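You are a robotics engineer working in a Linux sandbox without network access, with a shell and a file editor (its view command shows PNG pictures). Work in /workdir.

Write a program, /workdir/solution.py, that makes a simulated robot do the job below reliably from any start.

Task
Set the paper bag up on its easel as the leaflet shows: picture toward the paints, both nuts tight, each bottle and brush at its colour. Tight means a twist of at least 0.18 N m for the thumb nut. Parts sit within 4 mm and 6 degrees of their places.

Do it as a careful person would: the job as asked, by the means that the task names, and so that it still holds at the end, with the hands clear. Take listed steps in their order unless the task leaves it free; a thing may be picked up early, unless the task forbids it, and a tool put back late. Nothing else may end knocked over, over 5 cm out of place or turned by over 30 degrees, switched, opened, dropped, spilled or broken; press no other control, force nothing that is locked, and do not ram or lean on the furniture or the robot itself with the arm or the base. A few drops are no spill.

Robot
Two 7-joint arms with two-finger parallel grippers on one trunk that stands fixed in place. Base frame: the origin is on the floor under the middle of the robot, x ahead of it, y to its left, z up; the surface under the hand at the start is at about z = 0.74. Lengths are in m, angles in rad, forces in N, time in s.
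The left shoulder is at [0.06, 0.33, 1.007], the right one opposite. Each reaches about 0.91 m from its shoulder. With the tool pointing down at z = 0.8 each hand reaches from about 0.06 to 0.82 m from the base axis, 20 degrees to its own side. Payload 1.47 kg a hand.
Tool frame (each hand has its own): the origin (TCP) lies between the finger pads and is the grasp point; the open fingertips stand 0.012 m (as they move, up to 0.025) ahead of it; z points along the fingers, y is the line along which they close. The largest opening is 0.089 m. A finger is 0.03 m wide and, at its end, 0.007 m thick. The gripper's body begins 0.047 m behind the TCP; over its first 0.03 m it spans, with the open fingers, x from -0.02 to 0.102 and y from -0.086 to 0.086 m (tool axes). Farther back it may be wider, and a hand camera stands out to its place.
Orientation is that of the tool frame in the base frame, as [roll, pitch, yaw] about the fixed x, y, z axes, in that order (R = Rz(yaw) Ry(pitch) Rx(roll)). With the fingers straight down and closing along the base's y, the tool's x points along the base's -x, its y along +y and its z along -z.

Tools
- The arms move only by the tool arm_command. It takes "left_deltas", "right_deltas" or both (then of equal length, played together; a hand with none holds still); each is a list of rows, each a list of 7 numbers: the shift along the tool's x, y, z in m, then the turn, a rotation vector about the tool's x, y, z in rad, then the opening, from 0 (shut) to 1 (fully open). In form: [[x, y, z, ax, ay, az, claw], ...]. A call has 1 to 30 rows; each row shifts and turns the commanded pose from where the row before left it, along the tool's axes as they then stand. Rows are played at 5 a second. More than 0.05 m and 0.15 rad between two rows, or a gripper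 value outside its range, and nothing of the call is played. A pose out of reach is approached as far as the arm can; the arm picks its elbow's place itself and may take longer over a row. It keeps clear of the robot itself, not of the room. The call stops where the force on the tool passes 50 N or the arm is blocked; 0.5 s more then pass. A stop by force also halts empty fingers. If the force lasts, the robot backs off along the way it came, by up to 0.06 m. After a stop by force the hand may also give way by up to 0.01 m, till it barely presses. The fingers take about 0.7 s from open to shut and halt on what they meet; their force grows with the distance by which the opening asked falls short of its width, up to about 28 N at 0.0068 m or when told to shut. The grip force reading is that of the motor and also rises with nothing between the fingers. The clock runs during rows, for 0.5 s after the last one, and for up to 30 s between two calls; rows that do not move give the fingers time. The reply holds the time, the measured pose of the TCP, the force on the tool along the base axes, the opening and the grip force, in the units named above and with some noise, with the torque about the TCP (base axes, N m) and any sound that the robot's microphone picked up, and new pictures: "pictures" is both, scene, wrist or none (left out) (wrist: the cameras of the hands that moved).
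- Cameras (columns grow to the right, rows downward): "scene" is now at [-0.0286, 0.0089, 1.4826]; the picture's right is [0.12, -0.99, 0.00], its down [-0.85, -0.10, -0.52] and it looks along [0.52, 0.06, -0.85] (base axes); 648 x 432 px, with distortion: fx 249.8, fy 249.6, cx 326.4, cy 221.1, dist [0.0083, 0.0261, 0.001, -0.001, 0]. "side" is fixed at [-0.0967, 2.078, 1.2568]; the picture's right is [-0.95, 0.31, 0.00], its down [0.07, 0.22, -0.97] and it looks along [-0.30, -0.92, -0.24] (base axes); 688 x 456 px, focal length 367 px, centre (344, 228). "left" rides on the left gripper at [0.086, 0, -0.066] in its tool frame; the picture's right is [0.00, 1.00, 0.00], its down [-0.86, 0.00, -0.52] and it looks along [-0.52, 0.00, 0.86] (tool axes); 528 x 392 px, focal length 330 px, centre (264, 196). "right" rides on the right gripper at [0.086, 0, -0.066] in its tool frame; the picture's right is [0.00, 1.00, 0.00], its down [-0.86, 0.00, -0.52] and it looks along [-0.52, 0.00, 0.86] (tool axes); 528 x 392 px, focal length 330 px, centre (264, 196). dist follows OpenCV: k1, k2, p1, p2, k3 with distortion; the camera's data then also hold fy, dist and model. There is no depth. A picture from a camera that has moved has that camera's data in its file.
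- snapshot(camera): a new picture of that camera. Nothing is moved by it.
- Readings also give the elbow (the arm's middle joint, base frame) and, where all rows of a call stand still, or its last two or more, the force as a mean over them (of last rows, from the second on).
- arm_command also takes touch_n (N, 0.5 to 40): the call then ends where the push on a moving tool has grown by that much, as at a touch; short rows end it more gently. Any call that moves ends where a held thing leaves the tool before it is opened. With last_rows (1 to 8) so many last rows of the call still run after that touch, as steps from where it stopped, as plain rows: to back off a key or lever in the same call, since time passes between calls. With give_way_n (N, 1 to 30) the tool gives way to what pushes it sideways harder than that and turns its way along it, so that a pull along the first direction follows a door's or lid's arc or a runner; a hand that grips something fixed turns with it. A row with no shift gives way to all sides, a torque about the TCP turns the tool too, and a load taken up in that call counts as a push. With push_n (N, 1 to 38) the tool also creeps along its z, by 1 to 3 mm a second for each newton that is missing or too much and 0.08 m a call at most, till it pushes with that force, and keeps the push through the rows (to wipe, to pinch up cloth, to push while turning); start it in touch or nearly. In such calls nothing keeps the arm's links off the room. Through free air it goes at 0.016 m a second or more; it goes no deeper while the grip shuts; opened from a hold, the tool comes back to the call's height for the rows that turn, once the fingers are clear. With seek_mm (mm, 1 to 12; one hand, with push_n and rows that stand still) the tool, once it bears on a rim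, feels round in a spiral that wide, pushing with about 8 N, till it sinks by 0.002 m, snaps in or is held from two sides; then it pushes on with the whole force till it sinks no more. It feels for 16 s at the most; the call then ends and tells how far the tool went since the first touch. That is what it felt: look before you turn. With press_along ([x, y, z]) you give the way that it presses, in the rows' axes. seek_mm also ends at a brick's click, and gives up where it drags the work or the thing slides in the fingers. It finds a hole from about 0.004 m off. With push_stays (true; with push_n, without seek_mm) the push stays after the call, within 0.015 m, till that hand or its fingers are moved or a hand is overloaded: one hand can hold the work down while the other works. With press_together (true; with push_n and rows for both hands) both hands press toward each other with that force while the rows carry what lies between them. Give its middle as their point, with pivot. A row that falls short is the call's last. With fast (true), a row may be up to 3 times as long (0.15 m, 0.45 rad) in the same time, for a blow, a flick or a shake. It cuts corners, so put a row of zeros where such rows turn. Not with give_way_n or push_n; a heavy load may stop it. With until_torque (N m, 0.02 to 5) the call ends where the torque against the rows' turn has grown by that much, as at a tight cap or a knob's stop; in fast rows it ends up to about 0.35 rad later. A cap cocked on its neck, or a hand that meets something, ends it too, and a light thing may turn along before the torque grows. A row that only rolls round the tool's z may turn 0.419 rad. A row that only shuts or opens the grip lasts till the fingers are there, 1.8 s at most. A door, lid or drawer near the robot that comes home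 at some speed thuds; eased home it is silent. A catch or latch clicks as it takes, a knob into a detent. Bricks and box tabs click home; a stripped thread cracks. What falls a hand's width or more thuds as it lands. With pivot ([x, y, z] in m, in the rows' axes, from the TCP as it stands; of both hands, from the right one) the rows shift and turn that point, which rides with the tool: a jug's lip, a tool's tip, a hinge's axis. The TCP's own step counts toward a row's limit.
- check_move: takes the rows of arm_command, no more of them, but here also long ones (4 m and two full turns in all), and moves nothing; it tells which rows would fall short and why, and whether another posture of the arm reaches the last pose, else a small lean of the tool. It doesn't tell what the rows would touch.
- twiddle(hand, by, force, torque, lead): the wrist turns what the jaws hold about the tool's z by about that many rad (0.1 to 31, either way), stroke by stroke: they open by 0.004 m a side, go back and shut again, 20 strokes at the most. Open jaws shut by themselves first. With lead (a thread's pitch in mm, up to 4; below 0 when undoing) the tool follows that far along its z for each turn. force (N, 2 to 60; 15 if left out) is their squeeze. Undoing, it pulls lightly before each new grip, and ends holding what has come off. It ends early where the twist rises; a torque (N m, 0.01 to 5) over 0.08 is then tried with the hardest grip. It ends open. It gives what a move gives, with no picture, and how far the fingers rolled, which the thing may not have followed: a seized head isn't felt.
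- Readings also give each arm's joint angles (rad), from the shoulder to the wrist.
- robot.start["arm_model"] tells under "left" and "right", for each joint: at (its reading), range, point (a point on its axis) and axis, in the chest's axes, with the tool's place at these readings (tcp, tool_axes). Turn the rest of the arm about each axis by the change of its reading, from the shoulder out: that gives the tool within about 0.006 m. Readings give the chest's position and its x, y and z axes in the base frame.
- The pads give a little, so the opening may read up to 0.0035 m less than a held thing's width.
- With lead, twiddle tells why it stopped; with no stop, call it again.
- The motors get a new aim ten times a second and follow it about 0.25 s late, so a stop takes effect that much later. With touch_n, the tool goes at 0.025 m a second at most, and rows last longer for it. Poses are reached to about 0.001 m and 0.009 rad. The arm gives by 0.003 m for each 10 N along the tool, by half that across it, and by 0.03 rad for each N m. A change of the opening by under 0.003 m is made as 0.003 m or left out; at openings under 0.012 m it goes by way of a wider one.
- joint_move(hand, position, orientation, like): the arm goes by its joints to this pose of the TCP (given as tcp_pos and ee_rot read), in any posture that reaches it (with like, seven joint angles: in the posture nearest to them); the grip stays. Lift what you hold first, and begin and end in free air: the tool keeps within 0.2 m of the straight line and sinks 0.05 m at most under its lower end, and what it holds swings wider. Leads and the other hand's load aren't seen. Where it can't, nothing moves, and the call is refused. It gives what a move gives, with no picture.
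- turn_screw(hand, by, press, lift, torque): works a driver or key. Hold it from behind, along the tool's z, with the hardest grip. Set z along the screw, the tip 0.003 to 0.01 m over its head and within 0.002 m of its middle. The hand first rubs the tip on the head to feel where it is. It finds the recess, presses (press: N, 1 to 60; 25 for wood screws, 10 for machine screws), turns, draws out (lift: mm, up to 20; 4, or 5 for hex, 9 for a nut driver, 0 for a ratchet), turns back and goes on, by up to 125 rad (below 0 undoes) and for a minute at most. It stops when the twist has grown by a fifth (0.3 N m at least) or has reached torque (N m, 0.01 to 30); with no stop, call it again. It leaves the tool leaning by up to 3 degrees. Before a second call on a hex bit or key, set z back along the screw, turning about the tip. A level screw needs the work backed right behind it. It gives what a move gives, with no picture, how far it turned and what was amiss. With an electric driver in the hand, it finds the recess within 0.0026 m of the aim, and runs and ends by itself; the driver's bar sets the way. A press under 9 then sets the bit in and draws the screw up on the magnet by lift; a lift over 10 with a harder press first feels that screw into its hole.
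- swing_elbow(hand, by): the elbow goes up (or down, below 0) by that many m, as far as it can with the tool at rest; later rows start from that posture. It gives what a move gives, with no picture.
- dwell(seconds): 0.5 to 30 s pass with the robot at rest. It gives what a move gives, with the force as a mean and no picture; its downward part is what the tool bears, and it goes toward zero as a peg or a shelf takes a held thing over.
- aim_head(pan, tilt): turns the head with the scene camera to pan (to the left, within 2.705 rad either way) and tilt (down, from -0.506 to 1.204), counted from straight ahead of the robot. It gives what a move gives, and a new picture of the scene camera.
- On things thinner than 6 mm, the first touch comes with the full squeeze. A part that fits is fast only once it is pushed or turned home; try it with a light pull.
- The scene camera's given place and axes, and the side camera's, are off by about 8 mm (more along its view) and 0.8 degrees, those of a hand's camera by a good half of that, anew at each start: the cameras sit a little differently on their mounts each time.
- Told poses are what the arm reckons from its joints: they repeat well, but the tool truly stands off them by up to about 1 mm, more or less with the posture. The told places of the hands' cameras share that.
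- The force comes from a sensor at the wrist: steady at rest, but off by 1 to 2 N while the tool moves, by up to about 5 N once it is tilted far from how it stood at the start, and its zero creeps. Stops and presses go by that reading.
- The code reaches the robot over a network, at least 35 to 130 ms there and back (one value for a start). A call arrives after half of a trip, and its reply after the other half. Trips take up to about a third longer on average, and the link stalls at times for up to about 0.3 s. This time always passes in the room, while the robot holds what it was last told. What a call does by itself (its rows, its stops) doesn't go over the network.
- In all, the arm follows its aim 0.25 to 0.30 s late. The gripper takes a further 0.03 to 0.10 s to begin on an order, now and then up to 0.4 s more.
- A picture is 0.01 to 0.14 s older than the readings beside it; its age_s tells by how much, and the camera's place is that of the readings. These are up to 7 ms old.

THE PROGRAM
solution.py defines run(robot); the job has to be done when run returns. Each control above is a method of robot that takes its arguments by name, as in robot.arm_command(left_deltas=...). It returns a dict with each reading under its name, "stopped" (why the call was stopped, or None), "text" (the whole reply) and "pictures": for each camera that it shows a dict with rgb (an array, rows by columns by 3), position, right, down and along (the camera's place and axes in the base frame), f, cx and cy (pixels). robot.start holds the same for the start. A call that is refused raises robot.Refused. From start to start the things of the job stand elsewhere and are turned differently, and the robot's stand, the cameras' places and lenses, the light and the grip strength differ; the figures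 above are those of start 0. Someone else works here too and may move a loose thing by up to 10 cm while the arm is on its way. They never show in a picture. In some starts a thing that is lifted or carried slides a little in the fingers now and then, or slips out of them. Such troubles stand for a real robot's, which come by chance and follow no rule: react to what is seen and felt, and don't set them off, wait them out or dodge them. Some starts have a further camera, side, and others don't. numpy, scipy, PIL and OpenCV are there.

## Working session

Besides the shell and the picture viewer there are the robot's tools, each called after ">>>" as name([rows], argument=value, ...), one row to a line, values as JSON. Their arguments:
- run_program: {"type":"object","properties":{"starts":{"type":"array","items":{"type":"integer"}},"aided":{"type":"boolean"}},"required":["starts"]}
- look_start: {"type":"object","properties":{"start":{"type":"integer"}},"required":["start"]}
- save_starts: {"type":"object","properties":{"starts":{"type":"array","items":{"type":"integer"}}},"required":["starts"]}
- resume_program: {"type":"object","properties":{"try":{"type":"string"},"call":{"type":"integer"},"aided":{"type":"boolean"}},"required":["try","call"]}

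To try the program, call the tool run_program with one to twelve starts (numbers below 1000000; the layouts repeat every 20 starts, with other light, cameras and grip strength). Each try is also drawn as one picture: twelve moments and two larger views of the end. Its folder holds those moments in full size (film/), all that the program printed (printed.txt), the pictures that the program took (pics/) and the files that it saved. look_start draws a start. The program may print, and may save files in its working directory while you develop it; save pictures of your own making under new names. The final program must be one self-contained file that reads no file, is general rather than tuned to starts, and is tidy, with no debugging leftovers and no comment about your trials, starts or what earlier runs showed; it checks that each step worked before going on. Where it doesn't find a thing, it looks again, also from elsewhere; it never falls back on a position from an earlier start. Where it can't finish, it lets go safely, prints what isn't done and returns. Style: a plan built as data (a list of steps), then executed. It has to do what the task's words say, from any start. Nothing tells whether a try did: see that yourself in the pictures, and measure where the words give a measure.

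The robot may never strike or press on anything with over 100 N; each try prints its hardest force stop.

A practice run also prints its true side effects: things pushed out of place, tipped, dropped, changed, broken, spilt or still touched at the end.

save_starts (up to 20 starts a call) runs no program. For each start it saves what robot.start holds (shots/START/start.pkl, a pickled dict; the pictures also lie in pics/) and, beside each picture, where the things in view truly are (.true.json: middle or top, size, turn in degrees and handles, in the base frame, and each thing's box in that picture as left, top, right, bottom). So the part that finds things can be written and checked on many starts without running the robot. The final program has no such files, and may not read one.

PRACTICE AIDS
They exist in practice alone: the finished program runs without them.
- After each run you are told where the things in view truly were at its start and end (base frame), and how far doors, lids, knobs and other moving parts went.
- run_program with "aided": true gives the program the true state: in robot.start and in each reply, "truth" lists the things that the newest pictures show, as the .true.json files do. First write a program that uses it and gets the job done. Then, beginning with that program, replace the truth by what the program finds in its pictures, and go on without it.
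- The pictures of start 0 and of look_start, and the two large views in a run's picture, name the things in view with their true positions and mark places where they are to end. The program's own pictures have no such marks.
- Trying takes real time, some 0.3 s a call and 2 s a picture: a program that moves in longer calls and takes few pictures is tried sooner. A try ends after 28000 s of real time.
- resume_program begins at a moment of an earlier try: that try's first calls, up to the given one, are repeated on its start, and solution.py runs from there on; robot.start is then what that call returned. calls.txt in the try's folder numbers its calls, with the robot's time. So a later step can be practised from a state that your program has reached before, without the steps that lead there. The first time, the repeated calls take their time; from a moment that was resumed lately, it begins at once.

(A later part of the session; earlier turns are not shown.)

```bash
cd /workdir && ls && wc -l src/*.py && cat build.sh && cat src/a_geom.py src/b_kit.py
```

```text
build.sh
dev
dims.py
dump.py
dv.py
ed.py
lg.py
mock.py
mont.py
pics
pk.py
runs
shots
solution.py
src
start0
t1.py
t10.py
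t11.py
t12.py
t13.py
t14.py
t15.py
t16.py
t17.py
t18.py
t19.py
t2.py
t20.py
t21.py
t22.py
t23.py
t3.py
t4.py
t5.py
t6.py
t7.py
t8.py
t9.py
v
  246 src/a_geom.py
  204 src/b_kit.py
  237 src/c_vision.py
  264 src/d_arm.py
  343 src/e_see.py
  470 src/f_job.py
  107 src/z_debug.py
 1871 total
#!/bin/bash
# build.sh final | dev [extra python line]
cd /workdir; cat src/[a-y]_*.py > solution.py
if [ "$1" != final ]; then cat src/z_debug.py >> solution.py; echo "$2" >> solution.py; fi
python -c "exec(open('solution.py').read())" && wc -l solution.py
"""Sets the paper bag up on its easel as the leaflet shows.

Every part has a small rigid model.  The models are fitted to the hand cameras'
pictures, grips and paths are chosen against them, and each part is seated by
sight and touch and checked afterwards.  Lengths are in mm, angles in degrees,
poses are 4x4 matrices in the robot's base frame.
"""
from contextlib import suppress
from functools import cache, cached_property
from itertools import accumulate, chain, cycle, islice, pairwise, product
from types import SimpleNamespace

import cv2
import numpy as np
from numpy.linalg import inv, norm
from scipy.spatial.transform import Rotation

EYE = np.eye(4)
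X, Y, Z = np.eye(3)
RANDOM = np.random.default_rng(0)


class Trouble(Exception):
    """A step did not go as planned."""


class NoWay(Trouble):
    """An arm cannot get to where it was to go; it stands in free air."""


# ------------------------------------------------------------------ geometry

def twist(step):
    """Pose(s) from a shift and a rotation vector, given as six numbers each."""
    step = np.asarray(step, float)
    pose = np.tile(EYE, step.shape[:-1] + (1, 1))
    turns = Rotation.from_rotvec(step[..., 3:].reshape(-1, 3), degrees=True)
    pose[..., :3, :3] = turns.as_matrix().reshape(step.shape[:-1] + (3, 3))
    pose[..., :3, 3] = step[..., :3]
    return pose


def untwist(pose):
    turns = Rotation.from_matrix(pose[..., :3, :3].reshape(-1, 3, 3)).as_rotvec(degrees=True)
    return np.concatenate([pose[..., :3, 3], turns.reshape(pose.shape[:-2] + (3,))], -1)


def shift(x=0.0, y=0.0, z=0.0):
    return twist([x, y, z, 0, 0, 0])


def raised(pose, height):
    return shift(z=height) @ pose


def turn(axis, angle):
    return twist([0, 0, 0, *(axis * angle)])


def rotate(pose, vectors):
    return np.asarray(vectors) @ np.swapaxes(pose[..., :3, :3], -1, -2)


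def carry(pose, points):
    return rotate(pose, points) + pose[..., None, :3, 3]


def unit(vectors):
    return vectors / np.maximum(norm(vectors, axis=-1, keepdims=True), 1e-9)


def dot(a, b):
    return np.einsum('...i,...i', a, b)


def angle_between(a, b):
    return np.degrees(np.arccos(np.clip(dot(unit(a), unit(b)), -1, 1)))


def heading(pose):
    return np.degrees(np.arctan2(pose[1, 0] - pose[0, 1], pose[0, 0] + pose[1, 1]))


def levelled(pose):
    return shift(*pose[:3, 3]) @ turn(Z, heading(pose))


def ring(diameter, sides, at=(0, 0)):
    angles = (np.arange(sides) + 0.5) * 2 * np.pi / sides
    return np.c_[np.cos(angles), np.sin(angles)] * diameter / 2 + at


def oblong(xs, ys):
    return np.array([(xs[0], ys[0]), (xs[1], ys[0]), (xs[1], ys[1]), (xs[0], ys[1])], float)


def span(size, middle=0.0):
    return middle - size / 2, middle + size / 2


def edge(a, b, face, other_face=None, smooth=False):
    """Samples along an edge: point, step, both faces' normals, and if it shows as an outline only."""
    a, b = np.asarray(a, float), np.asarray(b, float)
    count = max(1, round(norm(b - a) / 3))
    points = a + (np.arange(count)[:, None] + 0.5) / count * (b - a)
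    rest = np.r_[(b - a) / count, face, face if other_face is None else other_face, smooth]
    return np.c_[points, np.tile(rest, (count, 1))]


def loop(outline, z, face=Z, frame=EYE):
    """Edge samples round a hole or a mark in a flat face."""
    corners = carry(frame, np.c_[outline, np.full(len(outline), z)])
    return np.vstack([edge(a, b, rotate(frame, face)) for a, b in zip(corners, np.roll(corners, -1, 0))])


def band(diameter, z):
    """Edge samples round a drum, where its colour changes."""
    corners = ring(diameter, 24)
    return np.vstack([edge((*a, z), (*b, z), unit(np.r_[a + b, 0])) for a, b in zip(corners, np.roll(corners, -1, 0))])


class Prism:
    """A convex solid: an outline drawn out along frame's z, with its planes, edges and painted skin."""

    def __init__(self, outline, zs, colour=None, drawn=True, smooth=False, rims=True, taper=1, frame=EYE):
        self.colour, self.drawn = colour, drawn
        low, high = (carry(frame, np.c_[outline * scale, np.full(len(outline), z)]) for z, scale in zip(zs, (1, taper)))
        self.corners, up = np.vstack([low, high]), frame[:3, 2]
        sides = np.roll(low, -1, 0) - low
        normals = unit(np.cross(sides, up))
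        faces = np.vstack([normals[np.linspace(0, len(low), 8, endpoint=False).astype(int)], up, -up])
        self.planes = np.c_[faces, -(self.corners @ faces.T).max(0)]
        self.planes[:8, 3] *= 0.965 if smooth else 1
        edges, self.patches = [], []
        for a, b, side, normal, before in zip(low, high, sides, normals, np.roll(normals, 1, 0)):
            edges.append(edge(a, b, normal, before, smooth))
            self.patches.append((a, side, b - a, normal, 1))
            for corner, step, middle, out in ((a, side, low.mean(0), -up), (b, side * taper, high.mean(0), up)):
                edges += [edge(corner, corner + step, normal, out)] * rims
                self.patches.append((middle, corner - middle, corner + step - middle, out, 0.5))
        self.edges = np.vstack(edges)

    def skin(self, count):
        """Evenly scattered surface samples: point, normal, area."""
        areas = np.array([share * norm(np.cross(u, v)) for _, u, v, _, share in self.patches])
        rows = []
        for k, i in enumerate(np.searchsorted(np.cumsum(areas), (np.arange(count) + 0.5) / count * areas.sum())):
            a, u, v, normal, share = self.patches[i]
            s, t = (0.5 + k * np.array([0.7549, 0.5698])) % 1
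            if share < 1 and s + t > 1:
                s, t = 1 - s, 1 - t
            rows.append(np.r_[a + s * u + t * v, normal, areas.sum() / count])
        return np.array(rows)


def box(xs, ys, zs, colour=None, drawn=True):
    return Prism(oblong(xs, ys), zs, colour, drawn=drawn)


def drum(diameter, zs, colour=None, **looks):
    return Prism(ring(diameter, 24), zs, colour, smooth=True, **looks)


class Shape:
    """Prisms that make up one rigid thing, with the further edges and the paint on their faces."""

    def __init__(self, prisms, lines=(), paint=()):
        self.planes = np.array([prism.planes for prism in prisms])
        self.corners = np.vstack([prism.corners for prism in prisms])
        self.middle = (self.corners.min(0) + self.corners.max(0)) / 2
        self.rims = np.vstack([prism.edges[::3, :3] for prism in prisms] + [self.corners])
        self.edges = np.vstack([np.zeros((0, 13)), *lines])
        self.skins = [(coat.colour, coat.skin(40)) for coat in paint]
        for k, prism in enumerate(prisms):
            others, edges = np.delete(self.planes, k, 0), prism.edges
            for out, back in ((6, 9), (9, 6)):
                beside = edges[:, :3] + 0.3 * edges[:, out:out + 3] - 0.1 * edges[:, back:back + 3]
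                edges = edges[(gaps(others, beside) > 0).all(-1)]
            if prism.drawn:
                self.edges = np.vstack([self.edges, edges])
            if prism.colour:
                skin = prism.skin(120 // len(prisms) + 30)
                self.skins.append((prism.colour, skin[(gaps(others, skin[:, :3] + 0.3 * skin[:, 3:6]) > 0).all(-1)]))


def gaps(planes, points):
    """How far each point is outside each solid."""
    flat, widest = points.reshape(-1, 3), -np.inf
    for face in np.swapaxes(planes, 0, 1):
        widest = np.maximum(widest, flat @ face[:, :3].T + face[:, 3])
    return widest.reshape(points.shape[:-1] + (len(planes),))


def clearance(balls, radii, planes):
    """The least distance to the solids, for each set of balls; anything over 60 counts as 60."""
    least = np.full(len(balls), 60.0)
    for first in range(0, len(balls), 24):
        some = balls[first:first + 24]
        bounds = np.array(list(product(*zip(some.min((0, 1)), some.max((0, 1))))))
        near = planes[(planes[..., :3] @ bounds.T + planes[..., 3:]).min(-1).max(-1) < 60 + radii.max()]
        if len(near):
            apart = gaps(near.astype(np.float32), some.astype(np.float32)).min(-1) - radii
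            least[first:first + 24] = np.minimum(apart.min(-1), 60)
    return least


def entry(planes, origin, points):
    """The share of the way from origin to each point at which it first enters a solid from outside."""
    first = np.full(len(points), np.inf)
    for solid in planes:
        start = solid[:, :3] @ origin + solid[:, 3]
        if start.max() < 0:
            continue
        rate = solid[:, :3] @ (points - origin).T + 1e-9
        shares = -start[:, None] / rate
        enter = np.where(rate < 0, shares, 0).max(0)
        first = np.where((enter < np.where(rate > 0, shares, np.inf).min(0)) & (enter < first), enter, first)
    return first


class Body:
    """A shape at a pose, which rides on its parent if it has one.  local is None while it is not found."""

    def __init__(self, shape, local=None, parent=None):
        self.shape, self.local, self.parent = shape, local, parent

    @property
    def pose(self):
        return self.local if self.parent is None else self.parent.pose @ self.local

    def put(self, pose, parent=None):
        self.local, self.parent = pose if parent is None else inv(parent.pose) @ pose, parent

    @property
    def planes(self):
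        return self.shape.planes @ inv(self.pose)

    @property
    def middle(self):
        return carry(self.pose, self.shape.middle)[0]


def planes_of(bodies):
    return np.concatenate([np.zeros((0, 10, 4))] + [body.planes for body in bodies])


# ------------------------------------------------------------------ the hand

DOWN = np.diag([-1.0, 1, -1, 1])
LENS = shift(86, 0, -66) @ turn(Y, -31.2) @ turn(Z, 90)
WIDE_OPEN = 89


def fingertip(opening):
    """How far the fingertips stand ahead of the tool's point."""
    return np.sqrt(55 ** 2 - (opening / 2 - 9) ** 2) - 29.9


@cache
def hand(opening):
    """The gripper as boxes, and the same filled with balls for measuring clearances."""
    tip, pad = fingertip(opening), opening / 2
    finger = [(15, 0, 6.5, -14, 0), (15, 0, 13, -48, -14), (15, 3, 23, -68, -42), (8, 15, 45, -92, -58)]
    boxes = [((-x, x), sorted([side * (pad + inner), side * (pad + outer)]), (tip + back, tip + front))
             for x, inner, outer, back, front in finger for side in (1, -1)]
    boxes += [(span(46), span(100), (-80, -47)), (span(74), span(104), (-150, -80)),
              ((-60, -37), span(40), (-120, -80)), ((72, 114), span(28), (-100, -60)),
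              ((37, 85), span(12), (-135, -90)), (span(84), span(84), (-290, -150))]
    balls = []
    for limits in np.array(boxes, float):
        sizes = limits[:, 1] - limits[:, 0]
        radius = min(sizes.min() / 2, 25)
        counts = np.ceil((sizes - 2 * radius) / max(1.3 * radius, 7)).astype(int) + 1
        steps = [np.linspace(low + radius, high - radius, count) for (low, high), count in zip(limits, counts)]
        balls += [(*centre, radius) for centre in product(*steps)] + [(*corner, 0) for corner in product(*limits)]
    return SimpleNamespace(shape=Shape([box(*limits, drawn=False) for limits in boxes]), balls=np.array(balls))


def hand_clearance(tools, opening, planes, step=1):
    balls = hand(round(opening)).balls[::step]
    return clearance(carry(tools, balls[:, :3]), balls[:, 3], planes)


def grips_on(shape, width, spots, yaws, pitches, depths, sides=(0,), play=8, lying=False):
    """The ways to hold a shape: the tool's pose in its frame, the jaws' width, their play, and a cost.

    depths tell how far the fingertips go past a spot; for a lying shape, how far their lowest corner goes below it.
    """
    ways = np.array(list(product(range(len(spots)), yaws, pitches, depths, sides)), float)
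    spot, none = np.array(spots, float)[ways[:, 0].astype(int)], np.zeros(len(ways))
    if lying:
        slant = np.radians(ways[:, 2])
        ways[:, 3] = (ways[:, 3] - abs((15 + ways[:, 4] * np.sign(slant)) * np.cos(slant))) / abs(np.sin(slant))
    tools = (twist(np.c_[spot, none, none, ways[:, 1]]) @ twist(np.c_[none, none, none, none, -ways[:, 2], none])
             @ DOWN @ twist(np.c_[ways[:, 4], none, ways[:, 3] - fingertip(width), none, none, none]))
    pad = np.array(list(product(np.arange(-14, 15, 2), [width / 2 - 1], fingertip(width) - np.arange(0.5, 38, 1))))
    area = 2.0 * (gaps(shape.planes, carry(tools, pad)).min(-1) < 0).sum(-1)
    fit = (area >= (8 if lying else 40)) & (hand_clearance(tools, width + 2 * play, shape.planes) > min(play, 4) - 1)
    cost = 120 / area.clip(25, 200) + norm(spot[:, :2], axis=1) / 60 + abs(ways[:, 4]) / 20 + 4 / play + lying
    return [SimpleNamespace(tool=tool, width=width, play=play, cost=price, lying=lying)
            for tool, price in zip(tools[fit], cost[fit])]


# ------------------------------------------------------------------- the kit
# Each thing has its origin in the middle of its underside, x to the back of the easel and y to the left.

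TABLE_HEIGHT, BOARD_THICKNESS, RACK_TOP, RACK_FLOOR = 740, 9, 22, 4
BASE_TOP, WELL_FLOOR, POST_X, POST_Y, WELL_X = 30, 10, 35, 73.5, -35
POST_HEIGHT, STUD_HEIGHT, BAR_THICKNESS, NUT_HEIGHT, NUT_RISE = 191, 21, 10, 14, 6
POST_TOP = WELL_FLOOR + POST_HEIGHT
WELLS = {'red': (100, 33.4, (190, 60, 50)), 'green': (40, 33.4, (60, 110, 75)),
         'black': (-55, 13, (60, 60, 60)), 'blue': (-105, 13, (70, 100, 180))}
FACING_FRONT = turn(Y, -90)
ALL_ROUND, PITCHES, STEEP = range(0, 360, 30), range(-80, 81, 10), (40, 50, 60, 70, 80, 90)

BASE_OUTLINE = oblong(span(140), span(270))
BASE_HOLES = [(outline, (110, 80, 50)) for outline in
              [oblong(span(24.8, POST_X), span(24.8, y)) for y in (POST_Y, -POST_Y)]
              + [ring(size, 24, (WELL_X, y)) for y, size, _ in WELLS.values()]]
BASE_MARKS = [(oblong(span(7.9, -62.6), span(23.4, y)), rgb) for y, _, rgb in WELLS.values()]
BASE = Shape([Prism(BASE_OUTLINE, (0, BASE_TOP))], [loop(outline, BASE_TOP) for outline, _ in BASE_HOLES + BASE_MARKS])

BOARD = Shape([box(span(330, -20), span(820), (-BOARD_THICKNESS, 0))])
RACKS = Shape([box(span(50, -35), span(180, 280), (0, RACK_TOP)), box(span(60, 70), span(220, 280), (0, RACK_TOP)),
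               box(span(40, 70), span(150, -275), (0, RACK_TOP))])
TABLE = Shape([box((-235, 600), span(2000), (-99, -BOARD_THICKNESS), drawn=False)])
KEEP_OUT = [Shape([box(*limits, drawn=False)]) for limits in
            [((185, 600), (-600, 150), (-9, 270)), ((-20, 600), (465, 900), (-9, 115)),
             ((270, 600), span(2000), (-9, 999)), (span(3000), (-999, -660), (-9, 999))]]
UNKNOWN_ROOM = Shape([box((200, 999), span(2000), (0, 990), drawn=False), box(span(2000), (-999, -560), (0, 2000), drawn=False)])
UNSURVEYED = Shape([box((-235, 185), span(1000), (0, 110), drawn=False)])


class Kind:
    """A kind of part: how it can be held and lie, which turns about z leave it alike, and if it can be flipped."""

    def __init__(self, shape, grips, colour, rests, yaws=(0, 180), flips=False, lookalikes=()):
        self.shape, self.grips, self.colour, self.rests = shape, grips, colour, np.array(rests)
        self.lookalikes = lookalikes
        self.yaws, self.flips, self.round = yaws, flips, yaws is ALL_ROUND


@cache
def upright():
    half, groove, top = 11.8, 3.4, POST_HEIGHT
    shape = Shape([box((-half, -groove), span(2 * half), (0, top), 'pine'), box((groove, half), span(2 * half), (0, top), 'pine'),
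                   box(span(2 * groove), span(12), (20, top), drawn=False), box(span(2 * groove), span(2 * half), (0, 20)),
                   drum(6, (top, top + STUD_HEIGHT))])
    grips = grips_on(shape, 24, [(0, 0, 175), (0, 0, 150), (0, 0, 110)], range(0, 360, 90), PITCHES, [18])
    for play in (8, 3):
        grips += grips_on(shape, 24, [(0, 0, z) for z in (175, 140, 105, 75)], range(0, 360, 90), STEEP, [9], play=play, lying=True)
    ends = shift(z=top) @ turn(Y, 180)
    return Kind(shape, grips, 'pine', [turn(Y, 90), turn(Y, 90) @ turn(Z, 90)], lookalikes=[turn(Z, 90), ends, ends @ turn(Z, 90)])


@cache
def bag():
    handle = [(170, -29.5), (190, -29.5), (205, -23), (214, -8), (214, 8), (205, 23), (190, 29.5), (170, 29.5)]
    shape = Shape([box(span(4.8), span(132.6), (0, 170)), Prism(np.array(handle), span(5), drawn=False, frame=FACING_FRONT)],
                  [loop(oblong((10, 160), span(119.6)), 2.4, frame=FACING_FRONT)],
                  [box((-2.4, -2.3), ys, zs, colour) for colour, ys, zs in
                   [('pine', span(132), (0, 10)), ('blue', span(119), (10, 20)), ('pine', span(132), (160, 170))]
                   + [(colour, span(6.4, side * y), (10, 160)) for side in (1, -1) for colour, y in (('pine', 63), ('blue', 56.6))]])
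    grips = grips_on(shape, 5, [(0, y, 165) for y in (-30, 0, 30)], (90, 270), PITCHES, [14])
    by_handle = grips_on(shape, 5, [(0, y, 204) for y in (-12, 0, 12)], (90, 270), range(-80, 81, 5), [12, 20])
    for grip in by_handle:
        grip.cost += 2.5
    for play in (8, 3):
        grips += grips_on(shape, 59, [(0, 0, 182)], (0, 180), (60, 70, 80, 90), [1], play=play, lying=True)
    return Kind(shape, grips + by_handle, 'blue', [turn(Y, 90), turn(Y, -90)], yaws=(0,), lookalikes=[turn(Z, 180)])


@cache
def bar():
    zs = 0, BAR_THICKNESS
    shape = Shape([box(xs, span(77), zs, 'teal') for xs in ((-13.9, -6), (6, 13.9))]
                  + [box(span(27.8), ys, zs, 'teal') for ys in ((-98, -38.5), (38.5, 98))],
                  [loop(ring(7.8, 12, (0, y)), z, face) for y in (POST_Y, -POST_Y) for z, face in zip(zs, (-Z, Z))])
    pitches, depths = range(-50, 51, 10), np.arange(-12, 4, 1.5)
    grips = grips_on(shape, 28, [(0, y, 5) for y in (-50, -25, 0, 25, 50)], (90, 270), pitches, depths)
    by_rail = grips_on(shape, 8, [(-10, 0, 5), (10, 0, 5)], (90, 270), pitches, depths, play=2.6)
    return Kind(shape, grips + by_rail, 'teal', [EYE, turn(Y, 90)], flips=True)


@cache
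def nut():
    zs = 0, NUT_HEIGHT
    shape = Shape([drum(27.6, zs, 'ochre')], [loop(ring(6.7, 12), z, face) for z, face in zip(zs, (-Z, Z))])
    grips = grips_on(shape, 27, [(0, 0, 7)], ALL_ROUND, range(-60, 61, 10), (-2, 0.5, 3, 5.2), (-7, 0, 7), play=7)
    return Kind(shape, grips, 'ochre', [EYE, turn(Y, 45), turn(Y, 90)], yaws=ALL_ROUND, flips=True)


@cache
def bottle(colour):
    size, stripes = 31.7, (1.5, 5.3, 24.3, 40.6, 63.8, 68)
    shape = Shape([drum(25.2, (77.2, 99.8), 'white'), drum(size, (68, 77.2), colour, rims=False, taper=0.86),
                   drum(29, (0, 1.5), drawn=False)]
                  + [drum(size, zs, paint, rims=False) for zs, paint in zip(pairwise(stripes), cycle((colour, 'black')))],
                  [band(size, z) for z in stripes[:-1]] + [band(25.2, 77.6)])
    grips = (grips_on(shape, 25, [(0, 0, 90)], ALL_ROUND, range(-30, 31, 10), [8])
             + grips_on(shape, size, [(0, 0, 60)], ALL_ROUND, PITCHES, [10, 14]))
    grips += grips_on(shape, size, [(0, 0, 60), (0, 0, 45)], (180,), STEEP, [7], (0, 7), play=3, lying=True)
    return Kind(shape, grips, colour, [EYE, turn(Y, 90)], yaws=ALL_ROUND)


@cache
def brush(colour):
    shape = Shape([drum(11.4, (0, 85), colour), drum(11.4, (85, 103.5), colour, rims=False, taper=0.91),
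                   drum(10.3, (103.5, 129.5), rims=False, taper=0.91), drum(10, (129.5, 150), drawn=False)],
                  [band(10.4, 103.5), band(9.4, 129.3)])
    grips = grips_on(shape, 11.4, [(0, 0, 100), (0, 0, 85)], ALL_ROUND, PITCHES, [4, 10])
    for play in (8, 3):
        grips += grips_on(shape, 11.4, [(0, 0, z) for z in (90, 70, 50)], (180,), STEEP, [4], play=play, lying=True)
    return Kind(shape, grips, colour, [turn(Y, 90)], yaws=ALL_ROUND)


class Part(Body):
    """A part with its place on the base, the heights over that at which it enters and is clear, and its rack."""

    def __init__(self, name, sort, place, depth, clear, rack=None, slide=20):
        super().__init__(sort.shape)
        self.name, self.kind, self.place, self.depth, self.clear = name, sort, shift(*place), depth, clear
        self.rack, self.slide = rack and shift(*rack, RACK_FLOOR), slide
        self.seated = self.tight = False
        self.hold = self.last_seen = None
        self.failed_grips = []

    def lose(self):
        if self.local is not None:
            self.last_seen = self.middle
        self.seated = self.tight = False
        self.put(None)


def kit():
    well, groove = BASE_TOP - WELL_FLOOR, POST_TOP - BASE_TOP
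    nut_z, stud = POST_TOP + BAR_THICKNESS + NUT_RISE, STUD_HEIGHT - BAR_THICKNESS - NUT_RISE
    parts = [Part('right upright', upright(), (POST_X, -POST_Y, WELL_FLOOR), well, well + 14, (-35, 235)),
             Part('left upright', upright(), (POST_X, POST_Y, WELL_FLOOR), well, well + 14, (-35, 325)),
             Part('bag', bag(), (POST_X, 0, BASE_TOP), groove, groove + STUD_HEIGHT + 10, (71, 280), slide=8),
             Part('bar', bar(), (POST_X, 0, POST_TOP), STUD_HEIGHT, 53),
             Part('left nut', nut(), (POST_X, POST_Y, nut_z), stud, stud + 14),
             Part('right nut', nut(), (POST_X, -POST_Y, nut_z), stud, stud + 14)]
    parts += [Part(f'{colour} bottle', bottle(colour), (WELL_X, WELLS[colour][0], WELL_FLOOR), well, well + 14)
              for colour in ('red', 'green')]
    parts += [Part(f'{colour} brush', brush(colour), (WELL_X, WELLS[colour][0], WELL_FLOOR), well, well + 14, (70, y))
              for colour, y in (('black', -315), ('blue', -235))]
    return {part.name: part for part in parts}
```

```bash
cd /workdir && cat src/c_vision.py
```

```text
# -------------------------------------------------------------------- vision

def ramp(values, low, high):
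    return np.clip((values - low) / (high - low), 0, 1)


class View:
    """One picture, with where it was taken from and what of the robot stood in it."""

    def __init__(self, picture, mount, blinds=()):
        self.rgb, self.focal = picture['rgb'], picture['f']
        self.centre = np.array([picture['cx'], picture['cy']]) - 0.5
        if 'dist' in picture:
            def lens(fy):
                return np.array([[self.focal, 0, self.centre[0]], [0, fy, self.centre[1]], [0, 0, 1]])
            self.rgb = cv2.undistort(self.rgb, lens(picture.get('fy', self.focal)), np.array(picture['dist']),
                                     None, lens(self.focal))
        axes = np.column_stack([picture['right'], picture['down'], picture['along']])
        self.told = twist([*np.multiply(picture['position'], 1000), *Rotation.from_matrix(axes).as_rotvec(True)])
        self.mount, self.local, self.blinds = mount, EYE, list(blinds)
        self.size = np.array(self.rgb.shape[1::-1])

    @property
    def camera(self):
        return self.told @ self.mount.local @ self.local

    def pixels(self, local):
        return self.centre + self.focal * local[..., :2] / np.maximum(local[..., 2:], 1)

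    def project(self, points):
        return self.pixels(carry(inv(self.camera), points))

    def inside(self, pixels, border=3):
        return ((pixels > border) & (pixels < self.size - 1 - border)).all(-1)

    def index(self, pixels):
        cells = np.clip(pixels + 0.5, 0, self.size - 1).astype(int)
        return cells[..., 1], cells[..., 0]

    def depth(self, bodies):
        """Picture of the depth at which the given bodies or the robot block the sight."""
        size = self.size // 4
        grid = np.mgrid[:size[1], :size[0]][::-1].reshape(2, -1).T * 4 + 1.5
        rays = carry(self.camera, np.c_[(grid - self.centre) / self.focal, np.ones(len(grid))])
        depth = entry(planes_of(self.blinds + list(bodies)), self.camera[:3, 3], rays)
        return cv2.resize(np.minimum(depth, 9999).reshape(size[::-1]).astype(np.float32), tuple(self.size),
                          interpolation=cv2.INTER_NEAREST)

    @cached_property
    def slopes(self):
        """Colour gradients along the columns and the rows, relative to the brightness there."""
        smooth = cv2.GaussianBlur(self.rgb.astype(np.float32), (0, 0), 0.7)
        level = cv2.GaussianBlur(smooth.mean(2), (0, 0), 2.5)[..., None] + 35
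        return [cv2.Sobel(smooth, -1, *order) / 8 / level for order in ((1, 0), (0, 1))]

    @cached_property
    def ridges(self):
        """For sharp and for rough matching: how well each pixel lies on an edge of each of 8 directions."""
        sharp = []
        for angle in np.arange(8) * np.pi / 8:
            cos, sin = np.float32(np.cos(angle)), np.float32(np.sin(angle))
            across = norm(self.slopes[1] * cos - self.slopes[0] * sin, axis=2)
            along = norm(self.slopes[0] * cos + self.slopes[1] * sin, axis=2)
            strength = np.maximum(across - along, 0)
            sharp.append(strength / (strength + 0.06))
        rough = [cv2.GaussianBlur(cv2.dilate(layer, np.ones((3, 3))), (0, 0), 2) for layer in sharp]
        return np.array(sharp, np.float16), np.array(rough, np.float16)

    @cached_property
    def colours(self):
        """For each colour of the kit: a picture that is 1 where it shows and -1 where it does not."""
        hue, sat, value = cv2.split(cv2.cvtColor(cv2.blur(self.rgb, (2, 2), anchor=(0, 0)).astype(np.float32),
                                                 cv2.COLOR_RGB2HSV))
        light = value / np.percentile(value, 80)

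        def tint(middle, width, least):
            off = np.abs((hue - middle + 180) % 360 - 180)
            return ramp(off, width + 4, width - 4) * ramp(sat, least - 0.06, least + 0.06) * ramp(light, 0.08, 0.16)

        dark = ramp(light, 0.42, 0.3) * ramp(sat, 0.5, 0.35)
        shown = {'teal': tint(183, 22, 0.35), 'ochre': tint(39, 9, 0.72), 'blue': tint(222, 20, 0.45),
                 'red': tint(2, 14, 0.55), 'green': tint(135, 35, 0.3),
                 'black': dark, 'white': ramp(sat, 0.22, 0.14) * ramp(light, 0.4, 0.7),
                 'pine': tint(35, 10, 0.25) * (0.5 + 0.25 * ramp(light, 0.9, 1.1))}
        return {name: (2 * share - 1).astype(np.float16) for name, share in shown.items()}


def drawn_edges(edges, to_camera, view):
    """Points in the camera's frame, pixels, steps in the picture, and which samples face the camera."""
    local = carry(to_camera, edges[:, :3])
    eye = inv(to_camera)[..., None, :3, 3] - edges[:, :3]
    one, other = dot(eye, edges[:, 6:9]) > 0, dot(eye, edges[:, 9:12]) > 0
    pixels = view.pixels(local)
    steps = view.pixels(local + rotate(to_camera, edges[:, 3:6])) - pixels
    shown = np.where(edges[:, 12] > 0, one != other, one | other) & (local[..., 2] > 20) & view.inside(pixels)
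    return local, pixels, steps, shown


def match(shape, poses, sights, rough):
    """How well the shape at each pose explains the edges and colours in the (view, depth) pairs."""
    score = np.zeros(len(poses))
    thin = max(1, len(shape.edges) // (250 if rough else 600)) | 1
    for view, depth in sights:
        to_camera = inv(view.camera) @ poses
        local, pixels, steps, shown = drawn_edges(shape.edges[::thin], to_camera, view)
        cells = view.index(pixels)
        way = np.round(np.arctan2(steps[..., 1], steps[..., 0]) * 8 / np.pi).astype(int) % 8
        fit = view.ridges[rough][(way, *cells)] - (0.3 if rough else 0.2)
        score += thin * dot(fit * (shown & (local[..., 2] < depth[cells] + 4)), np.minimum(norm(steps, axis=-1), 9))
        for colour, skin in shape.skins:
            local = carry(to_camera, skin[:, :3])
            pixels, ahead = view.pixels(local), np.maximum(local[..., 2], 40)
            cells = view.index(pixels)
            area = np.maximum(-dot(rotate(to_camera, skin[:, 3:6]), local), 0) * skin[:, 6] * view.focal ** 2 / ahead ** 3
            score += 0.04 * dot(area * (view.inside(pixels) & (ahead < depth[cells] + 4)), view.colours[colour][cells])
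    return score


def climb(shape, pose, frame, spread, sights, rounds=8):
    """The best matching pose near the given one; spread tells how far it may be off along frame's axes."""
    spread = np.asarray(spread, float)
    mean, scatter = np.zeros(6), np.eye(6)
    for k in range(rounds):
        trials = np.vstack([np.zeros(6), mean, RANDOM.multivariate_normal(mean, scatter, 240 if k else 480)])
        poses = frame @ twist(trials * spread) @ inv(frame) @ pose
        scores = match(shape, poses, sights, rough=k < rounds / 2)
        order = np.argsort(-scores + 0.004 * abs(scores.max()) * dot(trials, trials))
        elite = trials[order[:16]]
        mean, scatter = elite[:8].mean(0), 0.8 * np.cov(elite.T) + 0.2 * scatter
    return poses[order[0]], scores[order[0]]


def edge_offsets(body, view, blockers, reach):
    """Visible edge samples of a body, with how far off and how strong the picture's nearest edge is."""
    local, pixels, steps, shown = drawn_edges(body.shape.edges, inv(view.camera) @ body.pose, view)
    eye = view.camera[:3, 3]
    points = carry(body.pose, body.shape.edges[shown, :3])
    solids = np.concatenate([planes_of(blockers) + [0, 0, 0, 0.8], planes_of(view.blinds) - [0, 0, 0, 1]])
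    free = entry(solids, eye, points) > 1 - 1.5 / norm(points - eye, axis=1)
    local, pixels, steps = local[shown][free], pixels[shown][free], steps[shown][free]
    if not len(local):
        return SimpleNamespace(local=local, normal=pixels, **dict.fromkeys(('offset', 'length', 'strength'), np.zeros(0)))
    along = unit(steps)
    normal = along[:, ::-1] * [1, -1]
    offsets = np.arange(-reach - 0.5, reach + 0.6, 0.5)
    slope = 0
    for side in (-1, 0, 1):
        spots = (pixels + side * along)[:, None] + offsets[:, None] * normal[:, None]
        parts = [cv2.remap(layer, spots.astype(np.float32), None, cv2.INTER_CUBIC) for layer in view.slopes]
        slope = slope + (parts[0] * normal[:, :1, None] + parts[1] * normal[:, 1:, None]) / 3
    profile = norm(slope, axis=2)
    left, middle, right = profile[:, :-2], profile[:, 1:-1], profile[:, 2:]
    worth = ((middle >= left) & (middle > right)) * middle / (middle + 0.05) * np.exp(-(offsets[1:-1] / reach) ** 2)
    best = np.arange(len(local)), worth.argmax(1)
    fine = (left[best] - right[best]) / np.minimum(left[best] - 2 * middle[best] + right[best], -1e-9) / 4
    return SimpleNamespace(local=local, normal=normal, offset=offsets[1:-1][best[1]] + np.clip(fine, -0.3, 0.3),
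                           length=np.minimum(norm(steps, axis=1), 6),
                           strength=(worth[best] > 0) * ramp(middle[best], 0.012, 0.06))


def agreement(body, views, bodies, rival=None):
    """The share of the body's visible edges that the pictures show, and their length in pixels.

    With a rival pose, only those edges count that tell the two poses apart.
    """
    shown, length = 0, 0
    for view in views:
        edges = edge_offsets(body, view, bodies, 2)
        if rival is not None:
            moved = view.pixels(carry(inv(view.camera) @ rival @ inv(body.pose) @ view.camera, edges.local))
            edges.length = edges.length * ramp(abs(dot(moved - view.pixels(edges.local), edges.normal)), 1, 2.5)
        shown += edges.length @ (np.minimum(3 * edges.strength, 1) * np.exp(-(edges.offset / 1.1) ** 2))
        length += edges.length.sum()
    return shown / max(length, 1), length


def adjust(views, bodies, free, blockers=(), loose=(), reaches=(3, 3, 2, 2, 1.5, 1.5)):
    """Least squares fit of the bodies' edges to the pictures.

    free maps the bodies that may move to a frame and to how far they may be off along its axes;
    loose maps views and camera mounts to how far they may be off.  Returns each one's covariance.
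    """
    loose = dict(loose)
    slots = {thing: slice(6 * k, 6 * k + 6) for k, thing in enumerate([*free, *loose])}
    starts = {body: (body.local, inv(body.pose) @ frame) for body, (frame, _) in free.items()}
    prior = np.concatenate([spread for _, spread in free.values()] + list(loose.values())).astype(float) ** -2
    state = np.concatenate([np.zeros(6 * len(free))] + [untwist(thing.local) for thing in loose])
    solids = list(dict.fromkeys([*bodies, *blockers]))
    for reach in reaches:
        slopes, offsets, weights = [], [], []
        for view, body in product(views, bodies):
            edges = edge_offsets(body, view, solids, reach)
            depth = edges.local[:, 2:]
            pull = np.c_[edges.normal, -dot(edges.normal, edges.local[:, :2] / depth)] * view.focal / depth
            slope = np.zeros((len(pull), len(state)))
            for thing in (body, body.parent, view, view.mount):
                if thing in slots:
                    to_frame = inv(thing.pose @ starts[thing][1]) @ view.camera if thing in free else EYE
                    lever, way = carry(to_frame, edges.local), rotate(to_frame, pull if thing in free else -pull)
                    slope[:, slots[thing]] = np.c_[way, np.radians(np.cross(lever, way))]
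            slopes.append(slope)
            offsets.append(edges.offset)
            weights.append(edges.strength * edges.length / 4)
        slope, offset, weight = np.vstack(slopes), np.concatenate(offsets), np.concatenate(weights)
        step = np.zeros(len(state))
        for scale in (reach, reach / 2, reach / 3):
            trusted = slope.T * weight / (1 + ((offset - slope @ step) / scale) ** 2) ** 2
            covariance = inv(trusted @ slope + np.diag(prior))
            step = covariance @ (trusted @ offset - prior * state)
        state += step
        for thing, slot in slots.items():
            local, frame = starts.get(thing, (EYE, EYE))
            thing.local = local @ frame @ twist(state[slot]) @ inv(frame)
    return {thing: covariance[slot, slot] for thing, slot in slots.items()}


def spot_base(view):
    """Where the base's pattern of holes and marks best fits the picture, and how well."""
    scale, size = 3, 380
    pattern = np.full((56, 100, 3), (150, 115, 75), np.float32)
    for outline, colour in [(BASE_OUTLINE, (225, 190, 135)), *BASE_HOLES, *BASE_MARKS]:
        corners = (outline[:, ::-1] / scale + (49.5, 27.5)) * 16
        cv2.fillConvexPoly(pattern, corners.round().astype(np.int32), colour, shift=4)
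    pattern = cv2.GaussianBlur(pattern, (0, 0), 0.8)
    grid = (np.mgrid[:size, :size].reshape(2, -1).T - size / 2) * scale
    best = -1, None
    for yaw in range(-88, 90, 4):
        plan = shift(550, 0, TABLE_HEIGHT + BOARD_THICKNESS) @ turn(Z, yaw)
        pixels = view.project(carry(plan, np.c_[grid, np.full(len(grid), BASE_TOP)])).astype(np.float32)
        above = cv2.remap(view.rgb, pixels.reshape(size, size, 2), None, cv2.INTER_LINEAR).astype(np.float32)
        fits = cv2.matchTemplate(above, pattern, cv2.TM_CCOEFF_NORMED)
        cell = np.unravel_index(np.nan_to_num(fits).argmax(), fits.shape)
        if fits[cell] > best[0]:
            best = fits[cell], plan @ shift(*(np.add(cell, (27.5, 49.5)) - size / 2) * scale)
    return best
```

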